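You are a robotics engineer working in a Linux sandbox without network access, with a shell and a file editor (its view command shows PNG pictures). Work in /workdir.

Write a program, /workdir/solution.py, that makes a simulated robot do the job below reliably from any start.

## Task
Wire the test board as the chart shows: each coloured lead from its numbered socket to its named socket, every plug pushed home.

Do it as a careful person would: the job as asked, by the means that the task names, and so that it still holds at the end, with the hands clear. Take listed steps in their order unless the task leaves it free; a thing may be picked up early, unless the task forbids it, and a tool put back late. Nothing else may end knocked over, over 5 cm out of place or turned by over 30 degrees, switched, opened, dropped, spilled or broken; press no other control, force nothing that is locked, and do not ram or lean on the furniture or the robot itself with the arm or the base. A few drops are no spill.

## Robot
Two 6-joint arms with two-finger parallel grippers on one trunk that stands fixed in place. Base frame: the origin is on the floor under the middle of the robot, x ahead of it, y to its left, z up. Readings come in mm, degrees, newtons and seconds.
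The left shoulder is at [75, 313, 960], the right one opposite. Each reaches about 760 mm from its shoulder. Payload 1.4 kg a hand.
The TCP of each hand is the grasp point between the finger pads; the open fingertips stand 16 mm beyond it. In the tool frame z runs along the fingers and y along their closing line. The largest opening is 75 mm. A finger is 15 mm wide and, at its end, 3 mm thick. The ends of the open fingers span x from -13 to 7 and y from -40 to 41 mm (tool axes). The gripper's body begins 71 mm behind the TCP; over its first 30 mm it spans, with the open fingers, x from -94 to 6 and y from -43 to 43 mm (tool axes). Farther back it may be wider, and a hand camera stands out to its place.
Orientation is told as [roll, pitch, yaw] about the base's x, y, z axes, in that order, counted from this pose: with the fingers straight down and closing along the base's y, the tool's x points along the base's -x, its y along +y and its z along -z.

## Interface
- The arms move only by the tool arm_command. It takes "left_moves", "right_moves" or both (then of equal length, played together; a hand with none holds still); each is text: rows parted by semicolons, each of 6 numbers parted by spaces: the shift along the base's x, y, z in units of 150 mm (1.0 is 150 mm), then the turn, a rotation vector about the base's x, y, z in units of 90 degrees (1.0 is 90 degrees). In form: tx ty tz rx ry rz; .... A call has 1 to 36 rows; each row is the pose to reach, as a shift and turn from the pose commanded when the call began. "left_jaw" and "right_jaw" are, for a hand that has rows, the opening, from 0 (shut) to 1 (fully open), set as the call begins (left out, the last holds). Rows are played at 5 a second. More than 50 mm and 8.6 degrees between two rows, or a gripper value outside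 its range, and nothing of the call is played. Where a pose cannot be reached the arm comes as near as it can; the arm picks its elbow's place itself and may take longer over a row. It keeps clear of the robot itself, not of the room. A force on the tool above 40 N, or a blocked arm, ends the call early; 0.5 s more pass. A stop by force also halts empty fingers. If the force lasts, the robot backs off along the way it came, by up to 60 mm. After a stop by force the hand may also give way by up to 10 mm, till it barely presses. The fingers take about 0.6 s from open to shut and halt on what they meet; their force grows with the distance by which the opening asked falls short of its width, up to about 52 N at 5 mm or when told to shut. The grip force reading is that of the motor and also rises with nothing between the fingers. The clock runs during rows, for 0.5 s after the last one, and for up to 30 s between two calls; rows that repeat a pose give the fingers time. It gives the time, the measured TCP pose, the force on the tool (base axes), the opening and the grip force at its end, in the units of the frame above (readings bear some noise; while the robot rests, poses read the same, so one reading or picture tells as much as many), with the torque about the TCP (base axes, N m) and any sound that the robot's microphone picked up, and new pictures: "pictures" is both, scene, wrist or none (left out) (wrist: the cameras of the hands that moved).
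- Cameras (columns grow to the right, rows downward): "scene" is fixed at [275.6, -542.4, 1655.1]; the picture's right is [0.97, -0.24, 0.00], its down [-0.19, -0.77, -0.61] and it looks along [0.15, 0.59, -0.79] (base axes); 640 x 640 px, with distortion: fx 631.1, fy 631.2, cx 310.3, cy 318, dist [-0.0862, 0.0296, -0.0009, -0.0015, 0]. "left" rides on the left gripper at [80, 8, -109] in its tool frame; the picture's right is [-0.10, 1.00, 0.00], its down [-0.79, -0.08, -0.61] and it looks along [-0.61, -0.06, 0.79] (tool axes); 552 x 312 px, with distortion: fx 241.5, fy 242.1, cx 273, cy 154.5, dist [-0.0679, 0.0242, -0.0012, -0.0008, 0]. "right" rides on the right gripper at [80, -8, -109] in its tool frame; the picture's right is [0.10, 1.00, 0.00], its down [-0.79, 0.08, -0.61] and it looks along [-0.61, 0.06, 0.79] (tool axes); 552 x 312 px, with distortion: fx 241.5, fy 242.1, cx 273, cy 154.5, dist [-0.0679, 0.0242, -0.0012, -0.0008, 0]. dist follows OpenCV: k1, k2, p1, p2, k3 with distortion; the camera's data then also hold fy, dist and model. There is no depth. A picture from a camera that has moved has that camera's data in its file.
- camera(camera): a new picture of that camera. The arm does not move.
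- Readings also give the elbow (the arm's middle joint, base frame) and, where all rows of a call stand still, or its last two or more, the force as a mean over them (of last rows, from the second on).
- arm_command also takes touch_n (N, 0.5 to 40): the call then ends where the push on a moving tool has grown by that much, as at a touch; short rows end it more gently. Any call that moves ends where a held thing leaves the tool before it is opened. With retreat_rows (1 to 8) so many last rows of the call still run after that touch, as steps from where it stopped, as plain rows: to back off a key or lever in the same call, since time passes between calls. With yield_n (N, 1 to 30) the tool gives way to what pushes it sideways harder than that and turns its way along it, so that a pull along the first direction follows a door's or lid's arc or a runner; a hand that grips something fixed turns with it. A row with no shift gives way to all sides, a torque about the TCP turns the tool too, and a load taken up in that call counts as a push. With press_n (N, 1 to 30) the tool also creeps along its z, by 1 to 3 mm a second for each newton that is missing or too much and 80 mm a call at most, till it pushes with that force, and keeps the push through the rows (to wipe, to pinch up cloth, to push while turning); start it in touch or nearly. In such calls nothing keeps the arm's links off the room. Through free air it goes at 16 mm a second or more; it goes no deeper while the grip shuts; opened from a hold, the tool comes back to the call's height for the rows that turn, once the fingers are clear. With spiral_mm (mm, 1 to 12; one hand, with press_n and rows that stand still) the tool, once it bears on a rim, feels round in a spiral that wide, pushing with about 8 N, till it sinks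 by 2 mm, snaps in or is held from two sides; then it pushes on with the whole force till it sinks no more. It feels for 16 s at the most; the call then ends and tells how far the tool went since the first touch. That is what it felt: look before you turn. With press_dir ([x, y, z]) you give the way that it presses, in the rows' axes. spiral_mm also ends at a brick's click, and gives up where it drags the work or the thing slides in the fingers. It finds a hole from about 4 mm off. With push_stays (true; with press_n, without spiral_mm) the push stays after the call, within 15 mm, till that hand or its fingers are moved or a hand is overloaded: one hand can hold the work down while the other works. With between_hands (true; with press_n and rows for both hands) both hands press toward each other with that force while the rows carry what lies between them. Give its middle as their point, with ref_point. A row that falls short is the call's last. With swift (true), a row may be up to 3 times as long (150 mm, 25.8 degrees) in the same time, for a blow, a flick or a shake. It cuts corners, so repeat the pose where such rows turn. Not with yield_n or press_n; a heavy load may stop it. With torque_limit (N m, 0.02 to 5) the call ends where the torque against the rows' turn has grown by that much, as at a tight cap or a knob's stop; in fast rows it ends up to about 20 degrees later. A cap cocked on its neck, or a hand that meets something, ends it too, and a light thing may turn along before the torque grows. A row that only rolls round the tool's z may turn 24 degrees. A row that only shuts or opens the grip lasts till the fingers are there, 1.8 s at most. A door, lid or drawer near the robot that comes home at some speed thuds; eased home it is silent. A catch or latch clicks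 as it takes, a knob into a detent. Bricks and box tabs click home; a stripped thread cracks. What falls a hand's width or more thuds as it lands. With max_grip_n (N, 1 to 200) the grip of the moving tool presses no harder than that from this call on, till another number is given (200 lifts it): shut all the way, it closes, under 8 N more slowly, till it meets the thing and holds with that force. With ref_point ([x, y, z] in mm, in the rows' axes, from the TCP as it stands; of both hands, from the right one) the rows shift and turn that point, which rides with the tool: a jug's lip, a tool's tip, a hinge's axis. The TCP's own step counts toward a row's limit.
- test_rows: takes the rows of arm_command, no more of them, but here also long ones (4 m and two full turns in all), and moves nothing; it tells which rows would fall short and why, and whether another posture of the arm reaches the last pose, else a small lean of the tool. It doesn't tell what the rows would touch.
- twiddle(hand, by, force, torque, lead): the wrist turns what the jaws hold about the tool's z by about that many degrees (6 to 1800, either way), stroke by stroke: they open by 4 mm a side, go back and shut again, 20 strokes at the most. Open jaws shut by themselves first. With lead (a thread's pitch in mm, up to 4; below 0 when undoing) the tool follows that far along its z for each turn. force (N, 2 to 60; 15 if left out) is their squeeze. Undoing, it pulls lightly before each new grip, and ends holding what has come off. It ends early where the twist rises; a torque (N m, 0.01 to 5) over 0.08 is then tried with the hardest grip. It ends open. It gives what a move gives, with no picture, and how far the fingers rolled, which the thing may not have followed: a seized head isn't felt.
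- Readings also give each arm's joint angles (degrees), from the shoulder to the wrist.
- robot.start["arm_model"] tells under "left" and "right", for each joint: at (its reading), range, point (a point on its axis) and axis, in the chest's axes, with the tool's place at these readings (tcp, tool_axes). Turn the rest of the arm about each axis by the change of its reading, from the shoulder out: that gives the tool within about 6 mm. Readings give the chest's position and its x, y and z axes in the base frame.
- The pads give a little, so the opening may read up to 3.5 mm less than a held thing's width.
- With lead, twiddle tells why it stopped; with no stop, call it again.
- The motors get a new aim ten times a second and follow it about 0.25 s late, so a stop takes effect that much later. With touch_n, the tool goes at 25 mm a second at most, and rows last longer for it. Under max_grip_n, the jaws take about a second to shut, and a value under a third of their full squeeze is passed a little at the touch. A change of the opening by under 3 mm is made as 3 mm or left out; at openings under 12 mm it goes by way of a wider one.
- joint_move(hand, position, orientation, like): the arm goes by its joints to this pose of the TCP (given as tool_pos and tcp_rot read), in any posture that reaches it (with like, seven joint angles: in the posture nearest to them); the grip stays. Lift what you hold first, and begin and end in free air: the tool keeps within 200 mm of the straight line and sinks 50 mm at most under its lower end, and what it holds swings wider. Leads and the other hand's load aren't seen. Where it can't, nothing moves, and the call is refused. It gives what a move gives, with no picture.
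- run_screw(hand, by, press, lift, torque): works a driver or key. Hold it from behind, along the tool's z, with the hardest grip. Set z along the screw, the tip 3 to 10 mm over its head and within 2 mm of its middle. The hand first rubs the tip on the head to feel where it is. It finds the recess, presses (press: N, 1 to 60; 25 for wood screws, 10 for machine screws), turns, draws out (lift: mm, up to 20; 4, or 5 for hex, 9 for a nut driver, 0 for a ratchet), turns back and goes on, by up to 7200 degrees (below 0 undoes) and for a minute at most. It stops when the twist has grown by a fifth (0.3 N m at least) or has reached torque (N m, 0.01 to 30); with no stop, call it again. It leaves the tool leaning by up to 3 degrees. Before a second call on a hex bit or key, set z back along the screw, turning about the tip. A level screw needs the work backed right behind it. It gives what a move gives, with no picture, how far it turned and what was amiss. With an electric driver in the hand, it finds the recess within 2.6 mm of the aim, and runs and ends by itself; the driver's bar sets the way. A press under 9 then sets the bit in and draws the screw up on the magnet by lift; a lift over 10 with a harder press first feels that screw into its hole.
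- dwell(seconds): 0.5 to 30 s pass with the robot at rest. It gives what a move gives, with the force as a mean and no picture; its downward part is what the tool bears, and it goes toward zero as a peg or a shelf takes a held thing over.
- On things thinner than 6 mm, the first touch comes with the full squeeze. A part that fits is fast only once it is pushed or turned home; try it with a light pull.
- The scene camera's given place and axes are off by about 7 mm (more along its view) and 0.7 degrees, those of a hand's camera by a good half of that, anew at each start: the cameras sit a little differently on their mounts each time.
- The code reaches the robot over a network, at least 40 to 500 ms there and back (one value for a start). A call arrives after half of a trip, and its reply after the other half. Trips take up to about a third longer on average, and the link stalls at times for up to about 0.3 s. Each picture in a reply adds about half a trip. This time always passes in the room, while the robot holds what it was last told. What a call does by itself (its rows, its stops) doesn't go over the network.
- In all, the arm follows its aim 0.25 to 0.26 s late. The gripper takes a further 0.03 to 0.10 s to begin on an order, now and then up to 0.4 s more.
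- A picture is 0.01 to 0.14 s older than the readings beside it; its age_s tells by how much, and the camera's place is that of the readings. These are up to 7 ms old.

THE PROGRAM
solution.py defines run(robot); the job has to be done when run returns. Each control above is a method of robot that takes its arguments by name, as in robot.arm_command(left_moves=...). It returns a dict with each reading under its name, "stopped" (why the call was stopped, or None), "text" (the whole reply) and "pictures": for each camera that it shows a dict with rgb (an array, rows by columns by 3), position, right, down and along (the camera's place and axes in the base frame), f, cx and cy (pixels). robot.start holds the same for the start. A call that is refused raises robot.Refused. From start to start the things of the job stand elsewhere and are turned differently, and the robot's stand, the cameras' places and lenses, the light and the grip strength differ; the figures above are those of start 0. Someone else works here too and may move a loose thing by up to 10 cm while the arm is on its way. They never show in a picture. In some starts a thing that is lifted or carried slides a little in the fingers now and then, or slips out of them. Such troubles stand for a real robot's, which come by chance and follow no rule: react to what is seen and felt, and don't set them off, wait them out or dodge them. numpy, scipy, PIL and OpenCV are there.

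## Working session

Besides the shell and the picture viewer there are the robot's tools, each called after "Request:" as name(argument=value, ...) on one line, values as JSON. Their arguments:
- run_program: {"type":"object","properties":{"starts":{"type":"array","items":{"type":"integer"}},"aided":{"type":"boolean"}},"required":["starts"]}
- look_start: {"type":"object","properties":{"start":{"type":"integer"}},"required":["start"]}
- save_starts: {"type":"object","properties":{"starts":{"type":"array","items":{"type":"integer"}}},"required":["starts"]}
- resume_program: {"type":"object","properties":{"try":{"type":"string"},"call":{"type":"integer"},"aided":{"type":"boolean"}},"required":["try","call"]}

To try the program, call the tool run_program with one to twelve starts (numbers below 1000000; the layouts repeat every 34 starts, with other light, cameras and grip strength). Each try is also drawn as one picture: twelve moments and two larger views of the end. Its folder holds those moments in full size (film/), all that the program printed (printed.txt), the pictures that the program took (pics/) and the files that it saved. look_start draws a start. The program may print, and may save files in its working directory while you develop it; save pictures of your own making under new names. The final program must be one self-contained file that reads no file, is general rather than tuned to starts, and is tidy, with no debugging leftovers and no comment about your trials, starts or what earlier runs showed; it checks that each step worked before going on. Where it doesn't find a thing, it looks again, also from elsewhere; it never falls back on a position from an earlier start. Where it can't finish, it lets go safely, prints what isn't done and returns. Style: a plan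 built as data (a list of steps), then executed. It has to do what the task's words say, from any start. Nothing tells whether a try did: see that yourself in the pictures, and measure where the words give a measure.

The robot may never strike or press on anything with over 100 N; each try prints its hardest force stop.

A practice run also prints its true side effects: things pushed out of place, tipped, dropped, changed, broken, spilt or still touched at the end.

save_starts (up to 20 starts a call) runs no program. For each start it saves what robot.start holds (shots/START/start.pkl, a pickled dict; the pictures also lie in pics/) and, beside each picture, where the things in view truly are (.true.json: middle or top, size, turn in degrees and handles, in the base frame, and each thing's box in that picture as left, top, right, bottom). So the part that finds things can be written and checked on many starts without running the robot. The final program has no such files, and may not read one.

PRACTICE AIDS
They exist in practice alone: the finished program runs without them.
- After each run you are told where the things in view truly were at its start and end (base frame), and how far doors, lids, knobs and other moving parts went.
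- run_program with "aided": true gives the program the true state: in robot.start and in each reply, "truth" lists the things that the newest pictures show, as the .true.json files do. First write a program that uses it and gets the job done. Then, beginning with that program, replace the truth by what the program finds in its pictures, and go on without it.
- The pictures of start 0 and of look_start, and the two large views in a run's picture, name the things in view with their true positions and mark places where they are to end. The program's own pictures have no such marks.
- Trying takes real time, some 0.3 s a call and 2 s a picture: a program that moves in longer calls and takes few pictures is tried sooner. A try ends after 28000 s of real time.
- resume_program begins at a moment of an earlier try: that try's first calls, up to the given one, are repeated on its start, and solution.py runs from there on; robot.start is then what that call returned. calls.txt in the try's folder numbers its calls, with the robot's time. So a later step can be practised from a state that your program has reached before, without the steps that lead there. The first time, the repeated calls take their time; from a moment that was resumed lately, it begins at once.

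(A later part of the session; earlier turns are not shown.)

```bash
cd /workdir; cat src/a_base.py src/b_fit.py
```

```text
"""Wires the test board as its chart shows.

Lengths are in mm, angles in degrees, forces in N, all in the robot's base frame unless told.
"""
import itertools
import time
from collections import defaultdict, namedtuple
from contextlib import suppress

import cv2
import numpy as np
from scipy.optimize import least_squares, linear_sum_assignment
from scipy.spatial.transform import Rotation
from scipy.special import ndtr

HANDS = ("left", "right")
SIDE = {"left": 1, "right": -1}
OTHER = {"left": "right", "right": "left"}
UP = np.array([0.0, 0.0, 1.0])
TABLE_Z = 740.0

Pose = namedtuple("Pose", "p R")


class Failed(Exception):
    """A step did not do what it should."""


# ---------------------------------------------------------------- geometry

def unit(v):
    v = np.asarray(v, float)
    return v / np.maximum(np.linalg.norm(v, axis=-1, keepdims=True), 1e-9)


def dist(a, b=0.0):
    return np.linalg.norm(np.asarray(a, float) - b, axis=-1)


def wrap(angle, period=360.0):
    return (angle + period / 2) % period - period / 2


def heading(v):
    return np.degrees(np.arctan2(v[1], v[0]))


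def rx(a):
    c, s = np.cos(np.radians(a)), np.sin(np.radians(a))
    return np.array([[1, 0, 0], [0, c, -s], [0, s, c]])


def ry(a):
    c, s = np.cos(np.radians(a)), np.sin(np.radians(a))
    return np.array([[c, 0, s], [0, 1, 0], [-s, 0, c]])


def rz(a):
    c, s = np.cos(np.radians(a)), np.sin(np.radians(a))
    return np.array([[c, -s, 0], [s, c, 0], [0, 0, 1]])


def rotvec(R):
    return Rotation.from_matrix(R).as_rotvec()


def rotmat(v):
    return Rotation.from_rotvec(v).as_matrix()


def angle_of(R):
    return np.degrees(np.arccos(np.clip((np.trace(R) - 1) / 2, -1, 1)))


def place(pose, points):
    """Points given in the frame of a pose, in the outer frame."""
    return pose.p + np.asarray(points, float) @ pose.R.T


def compose(a, b):
    return Pose(a.p + a.R @ b.p, a.R @ b.R)


def inverse(a):
    return Pose(-a.R.T @ a.p, a.R.T)


def shifted(pose, by):
    return Pose(pose.p + by, pose.R)


DOWN = np.diag([-1.0, 1.0, -1.0])


def pointing(yaw, tilt):
    """Tool axes with the fingers raised by tilt from straight down toward yaw, camera below."""
    return rz(yaw) @ ry(-tilt) @ DOWN


# ---------------------------------------------------------------- the arms

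JOINT_RANGE = np.array([[-148, 173], [-88, 118], [14, 175], [-88, 88], [2, 178], [-118, 118]], float)
JOINT_STIFFNESS = np.array([200.0, 400.0, 200.0, 15.0, 15.0, 15.0])  # N m per radian
UPPER_ARM, FOREARM, WRIST_DROP = 264.0, np.array([245.0, 0.0, 60.0]), 74.0
WRIST_TO_TCP = np.array([44.0, 0.0, 166.3])


def shoulder(hand):
    return np.array([60.0, 300.0 * SIDE[hand], 960.0])


def forward(hand, q):
    """The tool's pose, and each joint's axis and place, at joint angles q."""
    s = SIDE[hand]
    swing = rz(-s * q[0])
    p2 = shoulder(hand) + 20 * swing[:, 0]
    p3 = p2 + UPPER_ARM * (swing @ ry(q[1]))[:, 2]
    p4 = p3 + swing @ ry(q[1] + q[2] - 90) @ FOREARM
    r4 = swing @ ry(q[1] + q[2] + q[3] - 180)
    wrist = p4 - WRIST_DROP * r4[:, 2]
    r5 = r4 @ rx(s * (q[4] - 90))
    R = r5 @ rz(s * q[5]) @ DOWN
    axes = np.array([-s * UP, swing[:, 1], swing[:, 1], swing[:, 1], s * r4[:, 0], s * r5[:, 2]])
    return Pose(wrist + R @ WRIST_TO_TCP, R), axes, np.array([shoulder(hand), p2, p3, p4, wrist, wrist])


def joints(hand, pose):
    """Joint angles for a tool pose, and a number above 0 if it is too far away."""
    s = SIDE[hand]
    d = pose.p - pose.R @ WRIST_TO_TCP - shoulder(hand)
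    azimuth = heading(d)
    m = rz(-azimuth) @ pose.R @ DOWN
    pitch = -np.arctan2(m[0, 2], m[2, 2])
    lean, roll = np.degrees([-np.arcsin(np.clip(m[1, 2], -1, 1)), np.arctan2(m[1, 0], m[1, 1])])
    r = np.hypot(d[0], d[1]) - 20 - WRIST_DROP * np.sin(pitch)
    z = d[2] + WRIST_DROP * np.cos(pitch)
    fore = dist(FOREARM)
    cosine = (r * r + z * z - UPPER_ARM ** 2 - fore ** 2) / (2 * UPPER_ARM * fore)
    bend = np.arccos(np.clip(cosine, -1, 1))
    q2 = np.degrees(np.arctan2(r, z) - np.arctan2(fore * np.sin(bend), UPPER_ARM + fore * np.cos(bend)))
    q3 = np.degrees(bend + np.arctan2(FOREARM[2], FOREARM[0]))
    q = np.array([-s * azimuth, q2, q3, 180 - np.degrees(pitch) - q2 - q3, 90 + s * lean, s * roll])
    return q, max(cosine - 1, 0.0)


# ---------------------------------------------------------------- pictures

class View:
    """One picture with its camera."""

    def __init__(self, picture, pose, white=None):
        self.pose, self.white = pose, white
        self.rgb = np.asarray(picture["rgb"], np.float32)
        self.focal = np.array([picture["f"], picture.get("fy", picture["f"])], float)
        self.centre = np.array([picture["cx"], picture["cy"]], float)
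        self.dist = np.asarray(picture.get("dist", np.zeros(5)), float)
        self.covered = np.zeros(self.rgb.shape[:2], np.uint8)

    def pixels(self, points):
        """Where points show; those behind or far beside the camera land outside the picture."""
        c = (np.asarray(points, float) - self.pose.p) @ self.pose.R
        depth = np.maximum(c[..., 2], 1e-3)
        x, y = np.clip(c[..., 0] / depth, -2, 2), np.clip(c[..., 1] / depth, -2, 2)
        k1, k2, p1, p2, k3 = self.dist
        r2 = x * x + y * y
        gain = 1 + r2 * (k1 + r2 * (k2 + r2 * k3))
        u = x * gain + 2 * p1 * x * y + p2 * (r2 + 2 * x * x)
        v = y * gain + p1 * (r2 + 2 * y * y) + 2 * p2 * x * y
        return np.stack([u, v], -1) * self.focal + self.centre

    def rays(self, pixels):
        pixels = np.asarray(pixels, float)
        K = np.array([[self.focal[0], 0, self.centre[0]], [0, self.focal[1], self.centre[1]], [0, 0, 1]])
        flat = cv2.undistortPoints(pixels.reshape(-1, 1, 2), K, self.dist)[:, 0]
        return unit(np.c_[flat, np.ones(len(flat))] @ self.pose.R.T).reshape(pixels.shape[:-1] + (3,))

    def inside(self, pixels, margin=0.0):
        size = np.array(self.rgb.shape[1::-1])
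        return ((pixels >= margin) & (pixels <= size - 1 - margin)).all(-1)

    def cover(self, corners):
        """Leaves out the part of the picture that a solid with these corners covers."""
        cv2.fillConvexPoly(self.covered, cv2.convexHull(self.pixels(corners).round().astype(np.int32)), 1)

    def cover_box(self, frame, low, high):
        corners = place(frame, np.stack(np.meshgrid(*np.linspace(low, high, 7).T), -1).reshape(-1, 3))
        near = self.inside(self.pixels(corners), -100)
        if near.any():
            self.cover(corners[near])

    def shows(self, pixels):
        return self.inside(pixels, 1) & (self.sample(pixels, self.covered) == 0)

    def sample(self, pixels, image=None):
        image = self.rgb if image is None else image
        flat = np.asarray(pixels, np.float32).reshape(-1, 2)
        grid = np.zeros((len(flat) // 1024 + 1, 1024, 2), np.float32)
        grid.reshape(-1, 2)[:len(flat)] = flat
        values = cv2.remap(image, grid, None, cv2.INTER_LINEAR, borderMode=cv2.BORDER_REPLICATE)
        return values.reshape((-1,) + image.shape[2:])[:len(flat)].reshape(pixels.shape[:-1] + image.shape[2:])


# ---------------------------------------------------------------- fitting models to edges

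Edges = namedtuple("Edges", "points along weight bright")


def box_hides(eye, points, low, high):
    """Whether a box lies between the eye and the points (all in the box's frame)."""
    way = eye - points
    way = np.where(np.abs(way) < 1e-6, 1e-6, way)
    a, b = (np.asarray(low) - points) / way, (np.asarray(high) - points) / way
    enter, leave = np.minimum(a, b).max(-1), np.maximum(a, b).min(-1)
    return (leave > np.maximum(enter, 0)) & (enter < 1)


def trace_edges(view, points, along, reach, bright=None):
    """Seeks the picture's edge across each model edge.

    Gives the offset in pixels, its strength, the strength right on the model's edge, and how
    the offset follows a move of the point. With bright (a step toward the brighter side), only
    edges of that sense count.
    """
    at = view.pixels(points)
    tangent = unit(view.pixels(points + 0.3 * along) - at)
    normal = tangent[..., ::-1] * [1, -1]
    slope = np.stack([((view.pixels(points + 0.3 * axis) - at) * normal).sum(-1) / 0.3 for axis in np.eye(3)], -1)
    pace = max(0.5, reach / 8)
    count = int(np.ceil(reach / pace)) + 1
    offsets = np.arange(-count, count + 1) * pace
    line = at[..., None, :] + normal[..., None, :] * offsets[:, None]
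    colour = sum(view.sample(line + k * tangent[..., None, :]) for k in (-1.2, 0.0, 1.2)) / 3
    change = colour[..., 2:, :] - colour[..., :-2, :]
    strength = np.sqrt((change ** 2).sum(-1))
    if bright is not None:
        sense = np.sign((slope * bright).sum(-1))[..., None]
        strength = strength * (change.sum(-1) * sense >= 0)
    offsets = offsets[1:-1]
    best = (np.sqrt(strength) * (1 - 0.4 * (offsets / offsets[-1]) ** 2)).argmax(-1).clip(1, len(offsets) - 2)
    before, peak, after = (np.take_along_axis(strength, best[..., None] + k, -1)[..., 0] for k in (-1, 0, 1))
    offset = offsets[best] + pace * np.clip(0.5 * (before - after) / np.minimum(before - 2 * peak + after, -1e-3), -1, 1)
    seen = view.inside(at, 2)
    return offset, peak * seen, strength[..., count - 1] * seen, slope


def fit_poses(views, p, R, model, prior, spread, reaches):
    """Refines many poses of a model at once.

    model(eye) gives the edges that show from eye, in the model's frame. The poses are drawn
    toward prior, whose spread is a 6 by 6 matrix (mm and radians). Gives places, axes and
    each pose's support in the pictures.
    """
    precision = np.linalg.inv(spread)
    for reach in reaches:
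        away = np.c_[p - prior.p, rotvec(R @ np.swapaxes(prior.R, -1, -2))]
        normal, pull = np.tile(precision, (len(p), 1, 1)), -away @ precision
        support = -0.5 * np.einsum("hi,ij,hj->h", away, precision, away)
        for view in views:
            edges = model(np.einsum("hji,hj->hi", R, view.pose.p - p))
            turned = [None if v is None else v @ np.swapaxes(R, 1, 2) for v in (edges.points, edges.along, edges.bright)]
            points = turned[0] + p[:, None]
            offset, strength, on_edge, slope = trace_edges(view, points, turned[1], reach, turned[2])
            weight = edges.weight * (view.sample(view.pixels(points), view.covered) == 0)
            support += (weight * (np.log1p(on_edge / 6) - 0.6)).sum(1)
            scale = max(0.4, reach / 3)
            weight = weight * strength ** 2 / (strength ** 2 + 64) / (scale ** 2 + offset ** 2)
            jacobian = np.concatenate([slope, np.cross(turned[0], slope)], -1)
            normal += np.einsum("hn,hni,hnj->hij", weight, jacobian, jacobian)
            pull += np.einsum("hn,hni->hi", weight * offset, jacobian)
        step = np.linalg.solve(normal, pull[..., None])[..., 0]
        p, R = p + step[:, :3], rotmat(step[:, 3:]) @ R
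    return p, R, support


def spread_of(mm, degrees, axes=np.eye(3)):
    """The spread of a pose, from standard deviations along and about the given axes."""
    frame = np.kron(np.eye(2), axes)
    return frame @ np.diag(np.r_[np.ones(3) * mm, np.radians(np.ones(3) * degrees)] ** 2) @ frame.T


# ---------------------------------------------------------------- the hand in its own camera
# Points on the open finger at +y, in the tool's frame.

FINGER_OUTSIDE = np.array([(4.5, 40.9, 14.5), (4.5, 45.3, -9.5), (4.5, 62.0, -50.0)])
FINGER_INSIDE = np.array([(-8.5, 37.5, 11.5), (-15.5, 37.5, 0.5), (-26.5, 37.5, -14.5), (-40.5, 37.5, -36.5)])
FINGER_END = np.array([4.5, 39.2, 15.8])
OPEN = 75.0


def hand_mask(view, tool, width):
    """The pixels that the camera's own gripper covers."""
    tip = np.r_[FINGER_OUTSIDE[:2], FINGER_INSIDE[:2], [FINGER_END, (4.5, 37.5, 15.8)]]
    root = np.r_[FINGER_OUTSIDE[1:], FINGER_INSIDE[1:], [(4.5, 63, -70), (-58, 37.5, -55)]]
    parts = [(part - [0, (OPEN - width) / 2, 0]) * [1, s, 1] for part in (tip, root) for s in (1, -1)]
    parts.append(np.array(list(itertools.product((4.5,), (-20 - width * 0.6, 20 + width * 0.6), (-60, -125)))))
    mask = np.zeros(view.rgb.shape[:2], np.uint8)
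    for part in parts:
        cv2.fillConvexPoly(mask, cv2.convexHull(view.pixels(place(tool, part)).round().astype(np.int32)), 1)
    return cv2.dilate(mask, np.ones((3, 3), np.uint8))


def fit_mount(pictures, mount):
    """The camera's true pose on its tool, from the outline of the open fingers."""
    rows = []
    for s in (1, -1):
        for line, out in ((FINGER_OUTSIDE * [1, s, 1], s), (FINGER_INSIDE * [1, s, 1], -s)):
            rows += [np.r_[a + t * (b - a), unit(b - a), 0, out, 0]
                     for a, b in zip(line, line[1:]) for t in np.linspace(0.15, 0.85, 6)]
        rows += [np.r_[FINGER_END * [1, s, 1], 0, 1, 0, UP]] * 4
    points, along, bright = np.split(np.array(rows), 3, axis=1)
    starts = mount.p + np.array(list(itertools.product((-5.0, 0.0, 5.0), repeat=3)))
    p, R, support = fit_poses([View(picture, mount) for picture in pictures], starts, np.tile(np.eye(3), (27, 1, 1)),
                              lambda eye: Edges(points - mount.p, along, np.ones((len(eye), len(points))), bright),
                              Pose(mount.p, np.eye(3)), spread_of(4, 0.2), (8, 6, 4, 3, 2, 1.5, 1.5))
    best = support.argmax()
    return compose(inverse(Pose(p[best] - R[best] @ mount.p, R[best])), mount)


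# ---------------------------------------------------------------- the board
# Its frame: origin on the wood under the middle of the numbered row, x toward the named row, y along the rows.

SOCKETS = 8
PITCH, NAMED_X, SOCKET_Z, BOARD_Z = 42.0, 95.0, 22.0, TABLE_Z + 15
BAR = np.array([[-14.0, -167.0, 0.0], [14.0, 167.0, SOCKET_Z]])
BLOCK = np.array([[-12.0, -13.0, 0.0], [12.0, 13.0, SOCKET_Z]])
WOOD = np.array([[-54.0, -179.0], [163.0, 179.0]])
NUMBER_LABEL = np.array([[-41.0, -15.0], [-19.0, 15.0]])
NAME_LABEL = np.array([[57.0, -20.0], [73.0, 20.0]])
HOLE = np.array([[-4.35, -6.0], [4.35, 6.0]])

Socket = namedtuple("Socket", "named index")


def mouth(socket):
    """The middle of a socket's opening, in the board's frame."""
    return np.array([NAMED_X * socket.named, ((SOCKETS - 1) / 2 - socket.index) * PITCH, SOCKET_Z])


def board_edges():
    rows = []

    def outline(corners, z, inside_bright, sides, count):
        (x0, y0), (x1, y1) = corners[0][:2], corners[1][:2]
        for t in (np.arange(count) + 0.7) / (count + 0.4):
            x, y = x0 + t * (x1 - x0), y0 + t * (y1 - y0)
            for side, point, inward in (("f", (x0, y), (1, 0)), ("b", (x1, y), (-1, 0)),
                                        ("r", (x, y0), (0, 1)), ("l", (x, y1), (0, -1))):
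                if side in sides:
                    rows.append([*point, z, inward[1], inward[0], 0, *np.multiply(inward, inside_bright), 0])

    for index in range(SOCKETS):
        near, far = mouth(Socket(False, index))[:2], mouth(Socket(True, index))[:2]
        outline(NUMBER_LABEL + near, 0, 1, "fbrl", 4)
        outline(NAME_LABEL + near, 0, 1, "fb", 4)
        outline(HOLE + far, SOCKET_Z, -1, "fbrl", 3)
        outline(BLOCK[:, :2] + far, SOCKET_Z, 1, "brl", 3)
    outline(BAR, 0, -1, "f", 24)
    outline(BAR, SOCKET_Z, -1, "b", 24)
    outline(BAR, SOCKET_Z, -1, "rl", 4)
    return np.split(np.array(rows, float), 3, axis=1)


BOARD_EDGES = board_edges()


def board_model(eye):
    points, along, bright = BOARD_EDGES
    boxes = [BAR] + [BLOCK + mouth(Socket(True, index)) * [1, 1, 0] for index in range(SOCKETS)]
    hidden = np.any([box_hides(eye[:, None], points, low + 0.6, high - 0.6) for low, high in boxes], 0)
    return Edges(points, along, 1.0 - hidden, bright)


def fit_board(view, guess, doubt=4.0):
    """The board as this picture shows it, from a guess good to about doubt, and its support."""
    steps = (-1.5, 0, 1.5)
    starts = guess.p + doubt * np.array(list(itertools.product(steps, steps, (0,))))
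    p, R, support = fit_poses([view], starts, np.tile(guess.R, (len(starts), 1, 1)), board_model, guess,
                              spread_of(2 * doubt, doubt / 2), (7, 6, 5, 4, 3, 2, 1.5, 1.5))
    best = support.argmax()
    return Pose(p[best], R[best]), support[best]


def seek_board(view):
    """Finds the board anywhere on the table, by its blue bar and white labels on brown wood.

    The camera may look some degrees off its readings, so several leans of it are tried.
    """
    warmth = np.log((view.rgb[..., 0] + 8) / (view.rgb[..., 2] + 8))
    warmth = np.clip(warmth - np.median(warmth[view.covered == 0]), -0.5, 0.5) * (view.covered == 0)
    cell, half = 4.0, np.array([112.0, 200.0])
    around = np.stack(np.mgrid[-half[0]:half[0]:cell, -half[1]:half[1]:cell], -1)
    kernels = {}
    for yaw in range(-18, 19, 3):
        x, y = np.moveaxis(around @ rz(yaw)[:2, :2], -1, 0)
        on_wood = (x > WOOD[0, 0]) & (np.abs(y) < WOOD[1, 1])
        label = (x > NUMBER_LABEL[0, 0]) & (x < NUMBER_LABEL[1, 0]) & (np.abs(wrap(y - PITCH / 2, PITCH)) < NUMBER_LABEL[1, 1])
        label |= (x > NAME_LABEL[0, 0]) & (x < NAME_LABEL[1, 0])
        low = on_wood * ((x < BAR[0, 0] - 2) | ((x > 42) & (x < 80))) - 2.0 * label * (np.abs(y) < 168)
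        kernels[yaw] = (low.astype(np.float32), -np.float32((np.abs(x) < BAR[1, 0]) & (np.abs(y) < BAR[1, 1])))
    ground = np.stack(np.mgrid[120:780:cell, -480:600:cell], -1)
    found = []
    for a, b in itertools.product(range(-8, 9, 4), repeat=2):
        lean = Pose(view.pose.p - rx(a) @ ry(b) @ view.pose.p, rx(a) @ ry(b))
        flats = []
        for z in (BOARD_Z, BOARD_Z + SOCKET_Z):
            pixels = view.pixels(place(lean, np.dstack([ground, np.full(ground.shape[:2], z)])))
            flats.append(np.float32(view.sample(pixels, np.float32(warmth)) * view.inside(pixels)))
        for yaw, pair in kernels.items():
            score = sum(cv2.matchTemplate(flat, kernel, cv2.TM_CCORR) for flat, kernel in zip(flats, pair))
            i, j = np.unravel_index(score.argmax(), score.shape)
            found.append((score[i, j], compose(lean, Pose(np.r_[ground[i, j] + half, BOARD_Z], rz(yaw)))))
    found.sort(key=lambda item: -item[0])
    best = max((fit_board(view, guess, 6.0) for _, guess in found[:6]), key=lambda item: item[1])[0]
    return max((fit_board(view, shifted(best, k * PITCH * best.R[:, 1])) for k in range(-3, 4)), key=lambda item: item[1])


# ---------------------------------------------------------------- the plug
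# Its frame: origin in the middle of the body's shoulder, z toward the tip, x along the body's wider side.

BODY = np.array([[-8.0, -7.0, -24.0], [8.0, 7.0, 0.0]])
TIP = np.array([[-5.25, -3.75, 0.0], [5.25, 3.75, 8.5]])
TIP_END = np.array([3.6, 2.9, 10.0])
ROUNDING, BOOT_END, BOOT_RADII = 1.2, -33.0, (4.5, 2.9)


def plug_edges():
    """Rows of point, direction, the normals of the two faces that meet there, and the rounding."""
    rows = []

    def edge(a, b, first, second, count, radius=0.0):
        first, second = unit(first), unit(second)
        for t in (np.arange(count) + 0.8) / (count + 0.6):
            rows.append(np.r_[a + t * (b - a) - radius * (first + second), unit(b - a), first, second, radius])

    for sx, sy in itertools.product((1, -1), repeat=2):
        for (low, high), count, radius in ((BODY, 6, ROUNDING), (TIP, 3, 0.0)):
            corner = high * [sx, sy, 0]
            edge(corner + UP * low[2], corner + UP * high[2], (sx, 0, 0), (0, sy, 0), count, radius)
    for axis, sign in itertools.product((0, 1), (1, -1)):
        out, across = sign * np.eye(3)[axis], np.eye(3)[1 - axis]
        for half, z, first, second, radius in ((BODY[1], BODY[0, 2], out, -UP, ROUNDING), (BODY[1], 0, out, UP, ROUNDING),
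                                               (TIP[1], 0, out, out, 0.0), (TIP[1], TIP[1, 2], out, out + UP, 0.0),
                                               (TIP_END, TIP_END[2], out + UP, UP, 0.0)):
            middle, span = out * half[axis] + UP * z, across * half[1 - axis]
            edge(middle - span, middle + span, first, second, 4 if radius else 3, radius)
    return np.split(np.array(rows), [3, 6, 9, 12], axis=1)


PLUG_EDGES = plug_edges()


def plug_model(eye):
    points, along, first, second, radius = PLUG_EDGES
    way = unit(eye[:, None] - points)
    facing = np.stack([(way * first).sum(-1), (way * second).sum(-1)])
    front, outline = facing.max(0), facing.min(0) < 0
    inner = 0.4 * np.clip(facing.min(0) / 0.2 - 1, 0, 1)
    weight = np.clip(front / 0.1, 0, 1) * np.where(outline | (first == second).all(1), 1.0, inner)
    grazing = unit(np.cross(way, along))
    grazing *= np.sign((grazing * (first + second)).sum(-1, keepdims=True))
    points = points + radius * np.where(outline[..., None], grazing, unit(first + second))
    sideways, toward = unit(np.cross(eye, UP))[:, None], unit(eye * [1, 1, 0])[:, None]
    t, sign = np.array([0.25, 0.55, 0.85] * 2)[:, None], np.repeat([1, -1], 3)[:, None]
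    slant = sideways * sign * (BOOT_RADII[1] - BOOT_RADII[0]) + UP * (BOOT_END - BODY[0, 2])
    boot = sideways * sign * BOOT_RADII[0] + UP * BODY[0, 2] + t * slant
    points = np.concatenate([points, boot, toward * BOOT_RADII[1] + UP * BOOT_END], 1)
    along = np.concatenate([np.broadcast_to(along, way.shape), unit(slant), sideways], 1)
    weight = np.c_[weight, np.ones((len(eye), len(t))), np.full(len(eye), 2.0)]
    for (low, high), margin in ((BODY, 0.7), (TIP, 0.3)):
        weight = weight * ~box_hides(eye[:, None], points, low + margin, high - margin)
    return Edges(points, along, weight, None)
```

```bash
cd /workdir; cat src/c_see.py src/d_motion.py
```

```text
# ---------------------------------------------------------------- colours
# As shares of the white of the board's labels.

COLOURS = {"red": (0.82, 0.28, 0.27), "green": (0.27, 0.64, 0.38), "blue": (0.27, 0.45, 0.80),
           "orange": (0.95, 0.55, 0.25), "purple": (0.53, 0.34, 0.74), "brown": (0.53, 0.35, 0.25),
           "white": (1.0, 1.0, 1.0), "yellow": (1.02, 0.86, 0.26)}


def label_white(view, board):
    """The colours that this picture gives to the white of the number labels."""
    spots = [mouth(Socket(False, index)) * [1, 1, 0] + [NUMBER_LABEL[:, 0].mean(), y, 0]
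             for index in range(SOCKETS) for y in (-11, 11)]
    pixels = view.pixels(place(board, spots))
    return view.sample(pixels)[view.shows(pixels)]


def unlike(shades, colour, light=0.45):
    """How far shades are from a colour; brightness counts less than hue."""
    ratio = np.log((shades + 0.05) / np.add(colour, 0.05))
    level = ratio.mean(-1)
    return np.hypot(dist(ratio, level[..., None]) / 0.25, level / light)


# ---------------------------------------------------------------- the chart
# Its frame: origin in the middle of the card's foot, z up the card, y to its left, x out of its back.

Lead = namedtuple("Lead", "colour numbered named")

CHART_LEAN, CHART_PITCH = 30.0, 50.0
CHART_CARD = ((-5.0, -220.0, 0.0), (150.0, 220.0, 320.0))
CHART_ROWS = ((83.0, 14.5), (231.0, 11.5))  # each row's height on the card, and half that of its squares
CHART_SQUARES = np.array([[(0.0, ((SOCKETS - 1) / 2 - index) * CHART_PITCH, z) for index in range(SOCKETS)]
                          for z, _ in CHART_ROWS])
CHART_PAPER = CHART_SQUARES[:, :, None] + np.array([[0, CHART_PITCH / 2, 0], [0, -CHART_PITCH / 2, 0]])


def chart_model(eye):
    rows = []
    for squares, (_, half) in zip(CHART_SQUARES, CHART_ROWS):
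        for middle, side, t in itertools.product(squares, (1, -1), (-8, 8)):
            rows += [np.r_[middle + [0, side * 14.5, t], UP], np.r_[middle + [0, t, side * half], 0, 1, 0]]
    points, along = np.split(np.array(rows), 2, axis=1)
    return Edges(points, along, np.ones((len(eye), len(points))), None)


def read_chart(view, board):
    """The chart's pose, and the colour of each of its squares against its paper (nan where it doesn't show)."""
    feet = place(board, np.stack(np.mgrid[170:380:8, -260:261:8, -15:-14], -1).reshape(-1, 3))
    found = []
    for yaw in range(-35, 36, 5):
        R = board.R @ rz(yaw) @ ry(CHART_LEAN)
        pixels = view.pixels(feet[:, None, None] + CHART_SQUARES @ R.T)
        beside = view.pixels(feet[:, None, None, None] + CHART_PAPER @ R.T)
        squares, paper = view.sample(pixels), view.sample(beside)
        contrast = dist(paper, squares[..., None, :]).min(-1) - dist(paper[..., 0, :], paper[..., 1, :])
        score = (contrast.clip(-30, 60) * view.shows(pixels) * view.shows(beside).all(-1)).sum((1, 2))
        found += [(score[k], feet[k], R) for k in np.argsort(-score)[:2]]
    _, p, R = max(found, key=lambda item: item[0])
    starts = p + CHART_PITCH * np.arange(-2, 3)[:, None] * R[:, 1]
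    p, R, support = fit_poses([view], starts, np.tile(R, (5, 1, 1)), chart_model, Pose(p, R),
                              spread_of([15, 100, 8], 4, R), (6, 5, 4, 3, 2, 2))
    chart = Pose(p[support.argmax()], R[support.argmax()])
    pixels, beside = view.pixels(place(chart, CHART_SQUARES)), view.pixels(place(chart, CHART_PAPER))
    shown = view.shows(pixels) & view.shows(beside).all(-1) & (support.max() > 60)
    return chart, np.where(shown[..., None], view.sample(pixels) / view.sample(beside).mean(2), np.nan)


def leads_of(squares):
    """The leads that the chart's two rows of coloured squares ask for; None if a square is in doubt."""
    if np.isnan(squares).any():
        return None
    costs = [np.array([unlike(row, colour) for colour in COLOURS.values()]) for row in squares]
    orders = [linear_sum_assignment(cost)[1] for cost in costs]
    if any((cost.argmin(1) != order).any() for cost, order in zip(costs, orders)):
        return None
    return [Lead(colour, Socket(False, int(low)), Socket(True, int(high))) for colour, low, high in zip(COLOURS, *orders)]


# ---------------------------------------------------------------- finding plugs

Plug = namedtuple("Plug", "pose support")

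PLUG_MIDDLE = np.array([0.0, 0.0, -12.0])
PLUG_REACHES = (5, 4, 3, 2, 2, 1.5, 1.5)


def spot_plugs(view, plane, half, colour, turns, count, shaded=False):
    """Where a plane shows something like a plug: a coloured body with a black boot.

    The search covers half mm each way along the plane's x and y, with the plug turned by any of
    turns from x. Gives the bodies' middles and the ways that they point.
    """
    cell = 1.5
    flat = np.stack(np.mgrid[-half[0] - 30:half[0] + 30:cell, -half[1] - 30:half[1] + 30:cell, 0:1], -1)[:, :, 0]
    pixels = view.pixels(place(plane, flat))
    shades, shown = view.sample(pixels) / view.white, view.shows(pixels)
    like = np.float32(np.exp(-unlike(shades, COLOURS[colour], 0.9 if shaded else 0.45) ** 2 / 2) * shown)
    dark = np.float32(np.clip((0.55 - shades.max(-1)) / 0.3, 0, 1) * shown)
    around = np.stack(np.mgrid[-30:30.1:cell, -30:30.1:cell], -1)
    scores = []
    for turn in turns:
        x, y = np.moveaxis(around @ rz(turn)[:2, :2], -1, 0)
        y = np.abs(y)

        def mean(image, inside):
            return cv2.filter2D(image, -1, np.float32(inside) / inside.sum())

        body = mean(like, (np.abs(x) < 10) & (y < 6)) - 0.6 * mean(like, (np.abs(x) < 14) & (y > 12) & (y < 17))
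        boot = mean(dark, (np.abs(x + 16.5) < 3.5) & (y < 3)) - 0.7 * mean(dark, (np.abs(x + 19) < 5) & (y > 8) & (y < 12))
        if shaded and colour == "white":
            body = 1 - mean(dark, (x > -10) & (x < 20) & (y < 12)) - mean(np.float32(~shown), (np.abs(x + 17) < 8) & (y < 8))
        scores.append(np.maximum(body, 0) * (np.maximum(boot, 0) + 0.1))
    scores = np.array(scores)
    best, which = scores.max(0), scores.argmax(0)
    rows, columns = np.nonzero((best == cv2.dilate(best, np.ones((11, 11)))) & (best > 0.015))
    return [(place(plane, flat[i, j]), plane.R @ rz(turns[which[i, j]])[:, 0])
            for i, j in sorted(zip(rows, columns), key=lambda at: -best[at])[:count]]


def plug_at(middle, tip, wide):
    """The pose of a plug from its body's middle, the way its tip points and about that of its wide side."""
    narrow = unit(np.cross(tip, wide))
    R = np.c_[np.cross(narrow, tip), narrow, tip]
    return Pose(middle - R @ PLUG_MIDDLE, R)


def fit_plug(views, starts, spread, reaches=PLUG_REACHES):
    """The best fit of a plug from several starting poses, each with this spread."""
    p, R = np.array([pose.p for pose in starts]), np.array([pose.R for pose in starts])
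    p, R, support = fit_poses(views, p, R, plug_model, Pose(p, R), spread, reaches)
    best = support.argmax()
    return Plug(Pose(p[best], R[best]), support[best])


def plug_shades(view, plug):
    """The colours of a plug's body, on the face that the camera sees best, of its boot and of its tip; nan if hidden."""
    eye = (view.pose.p - plug.p) @ plug.R
    out = np.eye(3)[np.abs(eye[:2]).argmax()]
    across, face = np.cross(out, UP), out * np.sign(eye)
    shades = []
    for offset, half, heights in ((face * BODY[1], 3, (-7, -12, -17)), (face * 3, 1, (-27, -28.5, -30)),
                                  (face * TIP[1], 1.5, (3.5, 5, 6.5))):
        points = np.array([offset + t * across + z * UP for t in (-half, 0, half) for z in heights])
        pixels = view.pixels(place(plug, points))
        shown = view.shows(pixels) & ~(box_hides(eye, points, BODY[0] - 1, BODY[1] + 1) & (half < 3))
        shades.append(np.median(view.sample(pixels)[shown], 0) / view.white if shown.sum() > 4 else np.full(3, np.nan))
    return shades


def looks_like(view, plug, colour, ground):
    """Whether what shows of a plug at this pose has the right colours, allowing for glare, and not that of the ground."""
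    body, boot, end = plug_shades(view, plug)
    costs = {name: min(np.hypot(unlike(body, np.add(shade, glare)), 3 * glare) for glare in (0, 0.1, 0.2, 0.3))
             for name, shade in COLOURS.items()}
    return (costs[colour] < min(1.2, unlike(body, ground)) and min(costs, key=costs.get) == colour
            and not boot.min() > 0.5 * body.min() + 0.15 and not unlike(end, COLOURS["white"]) > 1.5)


def might_be(view, plug, colour):
    """Whether what shows of a plug at this pose has about the right hue and a dark boot, in any light."""
    body, boot, _ = plug_shades(view, plug)
    seen, wanted = (np.divide(shade, np.mean(shade) + 0.01) - 1 for shade in (body, COLOURS[colour]))
    seen, wanted = seen - seen.mean(), wanted - wanted.mean()
    hue = dist(seen) < 0.3 if colour == "white" else unit(seen) @ unit(wanted) > 0.88 and dist(seen) > 0.18 * dist(wanted)
    return hue and not boot.min() > 0.6 * body.max() + 0.1


def lying_plugs(view, colour, middle, half, z, rough=False):
    """The plugs of one colour that lie about a place on ground of height z, the clearest first."""
    plugs = []
    for spot, tip in spot_plugs(view, Pose(np.r_[middle[:2], z + 9], np.eye(3)), half, colour, range(0, 360, 15), 5):
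        starts = [plug_at(spot - 2 * UP + step * tip, rz(turn) @ tip, np.cross(UP, tip))
                  for step in (-4, 0, 4) for turn in (-10, 10)]
        plug = fit_plug([view], starts, spread_of([6, 6, 6], 15) if rough else spread_of([5, 5, 1.5], [5, 5, 12]))
        around = view.pixels(spot + np.array([rz(turn) @ [32, 0, -9] for turn in range(0, 360, 20)]))
        if (plug.support > 38 and looks_like(view, plug.pose, colour, np.median(view.sample(around), 0) / view.white)
                and all(dist(plug.pose.p, other.pose.p) > 10 for other in plugs)):
            plugs.append(plug)
    return sorted(plugs, key=lambda plug: -plug.support)


def crossing(eyes, points, guess):
    """Where the lines from eyes through points come nearest to each other; the guess settles what they leave open."""
    across = [np.eye(3) - np.outer(way, way) for way in unit(np.subtract(points, eyes))]
    return np.linalg.solve(sum(across) + 0.002 * np.eye(3), sum(a @ eye for a, eye in zip(across, eyes)) + 0.002 * guess)


def sight_axes(view, point):
    """Axes for a plane that faces the camera at a point: x downward, z along the line of sight."""
    way = unit(point - view.pose.p)
    level = unit(np.cross(way, -UP))
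    return np.c_[np.cross(level, way), level, way]


def hanging_plug(view, colour, middle, half):
    """The plug that hangs near a place, within half mm (up or down, sideways); None if there is none.

    Its distance and roll are rough.
    """
    def fitted(boot, ways, scales):
        sight = unit(boot - view.pose.p)
        starts = [plug_at(view.pose.p + scale * (boot - view.pose.p) + 16.5 * way, way, rotmat(roll * way) @ np.cross(way, sight))
                  for scale in scales for way in ways for roll in (0.3, 1.3, 2.3)]
        return fit_plug([view], starts, spread_of([4, 4, 20], 9, sight_axes(view, boot)), (6, 5, 4, 3, 2, 2, 1.5, 1.5))

    facing, plugs = unit((middle - view.pose.p) * [1, 1, 0]), []
    plane = Pose(middle, np.c_[-UP, np.cross(facing, -UP), facing])
    for spot, tip in spot_plugs(view, plane, half, colour, range(-75, 76, 15), 4, True):
        ways = [tip, unit(tip + facing), unit(tip - facing)] + [rotmat(turn * facing) @ -UP for turn in (0, 0.3, -0.3)]
        plug = fitted(spot - 16.5 * tip, ways, (0.9, 1.1))
        plugs += [plug, fitted(place(plug.pose, [0, 0, -28.5]), [plug.pose.R[:, 2]], (0.8, 0.9, 1.0, 1.1, 1.25))]
    return max((plug for plug in plugs if plug.support > 36 and might_be(view, plug.pose, colour)),
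               key=lambda plug: plug.support, default=None)


def roll_misfit(view, middle, rolls):
    """How badly the run of shades across a plug's body and tip suits each of these turns about its axis."""
    tip, sight = rolls[0, :, 2], middle - view.pose.p
    across = unit(np.cross(tip, sight))
    x = np.arange(-13.0, 13.1, 0.3)
    slope = abs(unit(sight) @ tip)
    total = 0.0
    for half, radius, heights, worth in ((BODY[1], 0.9, (9 - 12 * slope) * np.linspace(-1, 1, 15), 1.0),
                                         (TIP[1], 0.3, np.linspace(15.5, 19, 5), 0.6)):
        reach = x[np.abs(x) < dist(half) + 2.5]
        profile = view.sample(view.pixels(middle + heights[:, None, None] * tip + reach[:, None] * across)).mean(0)
        corners = (half - radius) * [(1, 1, 0), (1, -1, 0), (-1, -1, 0), (-1, 1, 0)] @ np.swapaxes(rolls, 1, 2)
        depth = corners @ unit(sight)
        seen = corners @ across / (1 + depth / dist(sight))
        inner = np.take_along_axis(seen, depth.argmin(1)[:, None], 1)[:, 0] * (1 + radius / dist(half))
        edges = np.stack([seen.min(1) - radius, inner, seen.max(1) + radius], -1)
        shift, scale, blur = np.array(list(itertools.product(np.arange(-1.2, 1.3, 0.15), (0.985, 1.0, 1.015), (0.4, 0.6, 0.85)))).T[..., None, None]
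        steps = ndtr((reach - (edges[:, None, :, None] * scale + shift)) / blur)
        basis = -np.diff(steps, axis=-2, prepend=1, append=0)
        alike = np.outer([0, 1, -1, 0], [0, 1, -1, 0]) * 0.3 + 1e-3 * np.eye(4)
        pull = basis @ profile
        error = (profile ** 2).sum() - (pull * np.linalg.solve(basis @ np.swapaxes(basis, -1, -2) + alike, pull)).sum((-1, -2))
        total = total + worth * np.log(error.min(1) / len(reach) + 4)
    return total


def plug_from(views, plugs):
    """The pose of a plug that was found in pictures from different sides; its roll may be a quarter turn off."""
    eyes, middles = np.array([view.pose.p for view in views]), np.array([place(plug, PLUG_MIDDLE) for plug in plugs])
    middle = crossing(eyes, middles, middles[-1])
    sights = unit(middles - eyes)
    normals = unit(np.cross(sights, [plug.R[:, 2] for plug in plugs]))
    tip = unit(np.linalg.solve(normals.T @ normals + 0.005 * np.eye(3), plugs[-1].R[:, 2]))
    rolls = np.array([plug_at(middle, tip, plugs[-1].R[:, 0]).R @ rz(angle) for angle in range(0, 180, 3)])
    seen = [point + sight * ((middle - point) @ sight) for point, sight in zip(middles, sights)]
    misfit = sum(roll_misfit(*pair, rolls) for pair in zip(views, seen))
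    return plug_at(seen[-1], tip, rolls[misfit.argmin(), :, 0])


def plug_near(view, guess, colour, doubt, depth=None, turn=3.0):
    """The plug within about doubt of a guess, or None. It lies at the guess's height, unless a doubt in depth is given."""
    axes = sight_axes(view, guess.p) if depth else np.eye(3)
    steps = np.linspace(-doubt, doubt, 2 * int(np.ceil(doubt / 3.5)) + 1)
    p = guess.p + np.array(list(itertools.product(steps, steps, (0,)))) @ axes.T
    R = np.tile(guess.R, (len(p), 1, 1))
    p, R, support = fit_poses([view], p, R, plug_model, Pose(p, R), spread_of([3, 3, depth or 1], turn, axes), PLUG_REACHES)
    for k in np.argsort(-support)[:8]:
        if support[k] > 20 and might_be(view, Pose(p[k], R[k]), colour):
            return Plug(Pose(p[k], R[k]), support[k])
    return None


def held_plug(view, tool, held, across=0.4, along=2.0, slant=1.5):
    """Where the plug sits in the fingers, from about where it sat; the numbers tell how unsure that is."""
    guess = compose(tool, held)
    closing = tool.R[:, 1]
    axes = np.c_[closing, np.cross(guess.R[:, 2], closing), guess.R[:, 2]]
    steps, turns = (np.linspace(-1.3, 1.3, 2 * int(doubt / size) + 3) * doubt for doubt, size in ((along, 2), (slant, 5)))
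    p, R = (np.array(part) for part in zip(*((guess.p + step * axes[:, 2], rotmat(np.radians(turn) * closing) @ guess.R)
                                             for step in steps for turn in turns)))
    p, R, support = fit_poses([view], p, R, plug_model, guess, spread_of([0.7, across, along], [slant, 1.5, 1.5], axes), PLUG_REACHES)
    best = support.argmax()
    return Plug(compose(inverse(tool), Pose(p[best], R[best])), support[best])


# ---------------------------------------------------------------- motion

# Balls (x, y, z, radius) that cover the gripper in the tool's frame; a finger's y counts from its pad.
FINGER_BALLS = np.array([(-2, 1.5, 9, 7.5), (-6, 3, -4, 11), (-11, 6, -20, 16), (-14, 10, -44, 22), (-42, 8, -46, 17),
                         (-72, 8, -58, 18)], float)
PALM_BALLS = np.array([(x, y, -82, 30) for x in (-18, -70) for y in (-22, 22)] +
                      [(-44, 0, -120, 35), (-44, 0, -166, 42), (92, 0, -120, 22), (55, 0, -112, 12), (20, 0, -110, 15)], float)
WORLD = Pose(np.zeros(3), np.eye(3))
FURNITURE = {"table": (WORLD, (-500, -2000, 0), (2000, 2000, TABLE_Z)), "stand": (WORLD, (-500, -480, 840), (150, 480, 900))}
CLEAR = 25.0


def between(hand, start, goal, part, by_joints):
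    if by_joints:
        first, last = joints(hand, start)[0], joints(hand, goal)[0]
        return forward(hand, first + (last - first) * part)[0]
    return Pose(start.p + (goal.p - start.p) * part, rotmat(rotvec(goal.R @ start.R.T) * part) @ start.R)


def gap(first, second):
    return (dist(first[:, None, :3], second[:, :3]) - first[:, 3:] - second[:, 3]).min()


class Arm:
    """What is known of one arm: its joint offsets, its flex under its weight, its camera's mount, its load."""

    def __init__(self, hand):
        self.hand = hand
        self.offset, self.flex = np.zeros(6), np.zeros(6)
        self.mount = self.seen_mount = self.white = None
        self.hanging = np.zeros(3)  # from the fingers to the free end of a lead

    def balls(self, pose, width):
        """Balls that cover the arm and the lead that hangs from it."""
        _, axes, (_, upper, elbow, fore, wrist, _) = forward(self.hand, joints(self.hand, pose)[0])
        motor = SIDE[self.hand] * axes[4]
        finger = FINGER_BALLS + [0, width / 2, 0, 0]
        gripper = np.r_[finger, finger * [1, -1, 1, 1], PALM_BALLS]
        parts = np.linspace(0, 1, 6)[:, None]
        links = np.r_[upper + parts[1:] * (elbow - upper), elbow + parts * (fore - elbow),
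                      [(fore + wrist) / 2 + 35 * motor, wrist + 68 * motor]]
        lead = pose.p + np.arange(dist(self.hanging), 70, -30)[:, None] * unit(self.hanging)
        return np.r_[np.c_[place(pose, gripper[:, :3]), gripper[:, 3]], np.c_[links, [48] * 5 + [53] * 5 + [50, 50, 44]],
                     np.c_[lead, np.full(len(lead), 15)]]

    def slip(self, q):
        """How far the joints truly are beyond their readings."""
        tool, axes, places = forward(self.hand, q)
        lever = (axes * np.cross(place(tool, [0, 0, -120]) - places, -UP)).sum(1)
        return self.offset + self.flex * lever / 300

    def true(self, read):
        q = joints(self.hand, read)[0]
        return forward(self.hand, q + self.slip(q))[0]

    def command(self, pose):
        q = joints(self.hand, pose)[0]
        return forward(self.hand, q - self.slip(q - self.offset))[0]

    def room(self, *poses):
        """The least room left to a joint's limit at these poses; below 0 if one is out of reach."""
        least = np.inf
        for pose in poses:
            q, excess = joints(self.hand, pose)
            q = q - self.offset
            least = min(least, (q - JOINT_RANGE[:, 0]).min(), (JOINT_RANGE[:, 1] - q).min(), -50 * excess or np.inf)
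        return least


class Arms:
    """Drives both arms. Poses given and returned are true ones, as far as the arms' errors are known."""

    def __init__(self, robot):
        self.robot = robot
        self.readings = dict(robot.start)
        self.arm = {hand: Arm(hand) for hand in HANDS}
        self.sent = {hand: self.read(hand) for hand in HANDS}
        self.adrift = set()  # hands whose aim is in doubt since a stop
        self.boxes = dict(FURNITURE)
        self.slack = lambda poses: np.inf  # of whatever ties the hands
        self.chance = np.random.default_rng(0)

    def read(self, hand):
        turn = Rotation.from_euler("xyz", self.readings[hand + "_tcp_rot"], degrees=True)
        return Pose(np.array(self.readings[hand + "_tool_pos"], float), turn.as_matrix() @ DOWN)

    def pose(self, hand):
        return self.arm[hand].true(self.read(hand))

    def aim(self, hand):
        return self.arm[hand].true(self.sent[hand])

    def width(self, hand):
        return self.readings[hand + "_gripper_width"]

    def force(self, hand):
        return np.array(self.readings[hand + "_contact_force"])

    def look(self, hand):
        reply = self.robot.camera(camera=hand)
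        self.readings.update(reply)
        picture, arm = reply["pictures"][hand], self.arm[hand]
        if arm.mount is None:
            camera = Pose(np.array(picture["position"], float),
                          np.array([picture["right"], picture["down"], picture["along"]], float).T)
            arm.mount = arm.seen_mount = fit_mount([picture], compose(inverse(self.read(hand)), camera))
        view = View(picture, compose(self.pose(hand), arm.mount), arm.white)
        view.covered = hand_mask(view, self.pose(hand), self.width(hand))
        return view

    def play(self, paths, opening=None, **options):
        """Runs rows of poses, one list for each moving hand; tells whether all were played."""
        paths = {hand: [self.arm[hand].command(pose) for pose in path] for hand, path in paths.items()}
        for first in range(0, len(next(iter(paths.values()))), 24):
            request = {}
            for hand, path in paths.items():
                start = self.sent[hand]
                rows = [np.r_[(pose.p - start.p) / 150, rotvec(pose.R @ start.R.T) / (np.pi / 2)]
                        for pose in path[first:first + 24]]
                request[hand + "_moves"] = "; ".join(" ".join(f"{v:.5f}" for v in row) for row in rows)
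                if opening and hand in opening and first == 0:
                    request[hand + "_jaw"] = min(opening[hand] / OPEN, 1.0)
            try:
                reply = self.robot.arm_command(**request, **options)
            except self.robot.Refused as reason:
                raise Failed(f"a move was refused: {reason}")
            self.readings.update(reply)
            short = reply["stopped"] or "out of reach" in reply["text"]
            for hand, path in paths.items():
                self.sent[hand] = self.read(hand) if short else path[first:first + 24][-1]
            if short:
                self.adrift.update(paths)
                return False
        return True

    def move(self, goals, by_joints=False, step=40.0, rest=0, **options):
        """Takes hands to their goals along a straight line, or evenly in their joints."""
        count = 1
        while True:
            paths = {hand: [between(hand, self.aim(hand), goal, k / count, by_joints) for k in range(count + 1)]
                     for hand, goal in goals.items()}
            excess = max(max(dist(b.p, a.p) / step, angle_of(b.R @ a.R.T) / min(7.5, step / 5))
                         for path in paths.values() for a, b in zip(path, path[1:]))
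            if excess <= 1:
                return self.play({hand: path[1:] + path[-1:] * rest for hand, path in paths.items()}, **options)
            count = max(count + 1, int(count * excess))

    def margin(self, poses, nearer=None):
        """The room that is left, in mm, if hands stood at these poses: to joint limits, things and each other.

        nearer tells by how much the hands may come nearer than usual to a named box, or to each other.
        """
        nearer = nearer or {}
        least = min(4 * self.arm[hand].room(pose) for hand, pose in poses.items())
        if least < 0:
            return least - 100
        both = {hand: poses[hand] if hand in poses else self.aim(hand) for hand in HANDS}
        least = min(least, self.slack(both))
        balls = {hand: self.arm[hand].balls(both[hand], self.width(hand)) for hand in HANDS}
        moved = np.concatenate([balls[hand] for hand in poses])
        for name, (frame, low, high) in self.boxes.items():
            local = (moved[:, :3] - frame.p) @ frame.R
            least = min(least, (dist(local, np.clip(local, low, high)) - moved[:, 3]).min() + nearer.get(name, 0))
        return min(least, gap(*balls.values()) + nearer.get("hands", 0))

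    def travel(self, goals, step=40.0, rest=2, **nearer):
        """Takes hands to their goals round all obstacles."""
        def margin(poses):
            return self.margin(poses, nearer)

        def way(first, last):
            """Whether the straight way (False) or that by joints (True) is free; None if neither is."""
            length = max(dist(first[h].p, last[h].p) + 3 * angle_of(first[h].R @ last[h].R.T) for h in goals)
            parts = sorted(np.linspace(0, 1, int(length / 25) + 3), key=lambda part: abs(part - 0.5))
            for by_joints in (False, True):
                if all(margin({h: between(h, first[h], last[h], part, by_joints) for h in goals}) > need for part in parts):
                    return by_joints
            return None

        def detours():
            yield []
            for rise in (60, 120, 200):
                yield [{hand: shifted(poses[hand], rise * UP) for hand in goals} for poses in (start, goals)]
            for size in np.linspace(0.2, 2.0, 600):
                yield [{hand: Pose(middle.p + size * self.chance.normal([0, 30 * SIDE[hand], 20], 60),
                                   rotmat(self.chance.normal(0, 0.2 * size, 3)) @ middle.R)
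                        for hand in goals for middle in [between(hand, start[hand], goals[hand], part, True)]}
                       for part in np.sort(self.chance.random(self.chance.integers(1, 3)))]

        start = {hand: self.aim(hand) for hand in goals}
        need = min(CLEAR, margin(start) - 4, margin(goals) - 4)
        if margin(goals) < 0:
            raise Failed("a pose is out of reach")
        for stops in detours():
            legs = list(zip([start] + stops, stops + [goals]))
            if all(margin(stop) > need for stop in stops) and all(way(*leg) is not None for leg in legs):
                if not all(self.move(leg[1], way(*leg), step, rest * (leg[1] is goals)) for leg in legs):
                    raise Failed("an arm was stopped on its way")
                return self.realign(goals)
        raise Failed("no free way was found")

    def realign(self, goals):
        """A stop under load leaves the robot's own aim off the one that is kept here; in free air that shows."""
        for hand in self.adrift & set(goals):
            self.adrift.remove(hand)
            self.wait(0.5)
            self.sent[hand] = self.read(hand)
            self.move({hand: goals[hand]}, rest=1)

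    def best(self, options, enough=CLEAR, at_least=0.0, **nearer):
        """Of options in order of liking, each a list of hand poses, the first with enough room, else the roomiest."""
        most, choice = at_least, None
        for option in options:
            least = np.inf
            for poses in option:
                least = min(least, self.margin(poses, nearer))
                if least <= most:
                    break
            if least > most:
                most, choice = least, option
            if most >= enough:
                break
        if choice is None:
            raise Failed("no pose with room enough was found")
        return choice

    def wait(self, seconds):
        self.readings.update(self.robot.dwell(seconds=seconds))

    def grip(self, hand, width, force=200, rows=4):
        self.play({hand: [self.aim(hand)] * rows}, opening={hand: width}, max_grip_n=force)
        return self.width(hand)

    def settle(self, hand, goal, within=0.6, tries=4):
        """Works against the joints' friction and sag until the tool reads at its goal, or bears on something."""
        for _ in range(tries):
            here, aim = self.pose(hand), self.aim(hand)
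            if dist(goal.p, here.p) < within and angle_of(goal.R @ here.R.T) < 2 * within or dist(self.force(hand)) > 20:
                break
            turn = rotmat(0.7 * rotvec(goal.R @ here.R.T))
            self.move({hand: Pose(aim.p + 0.9 * (goal.p - here.p), turn @ aim.R)}, rest=2)
```

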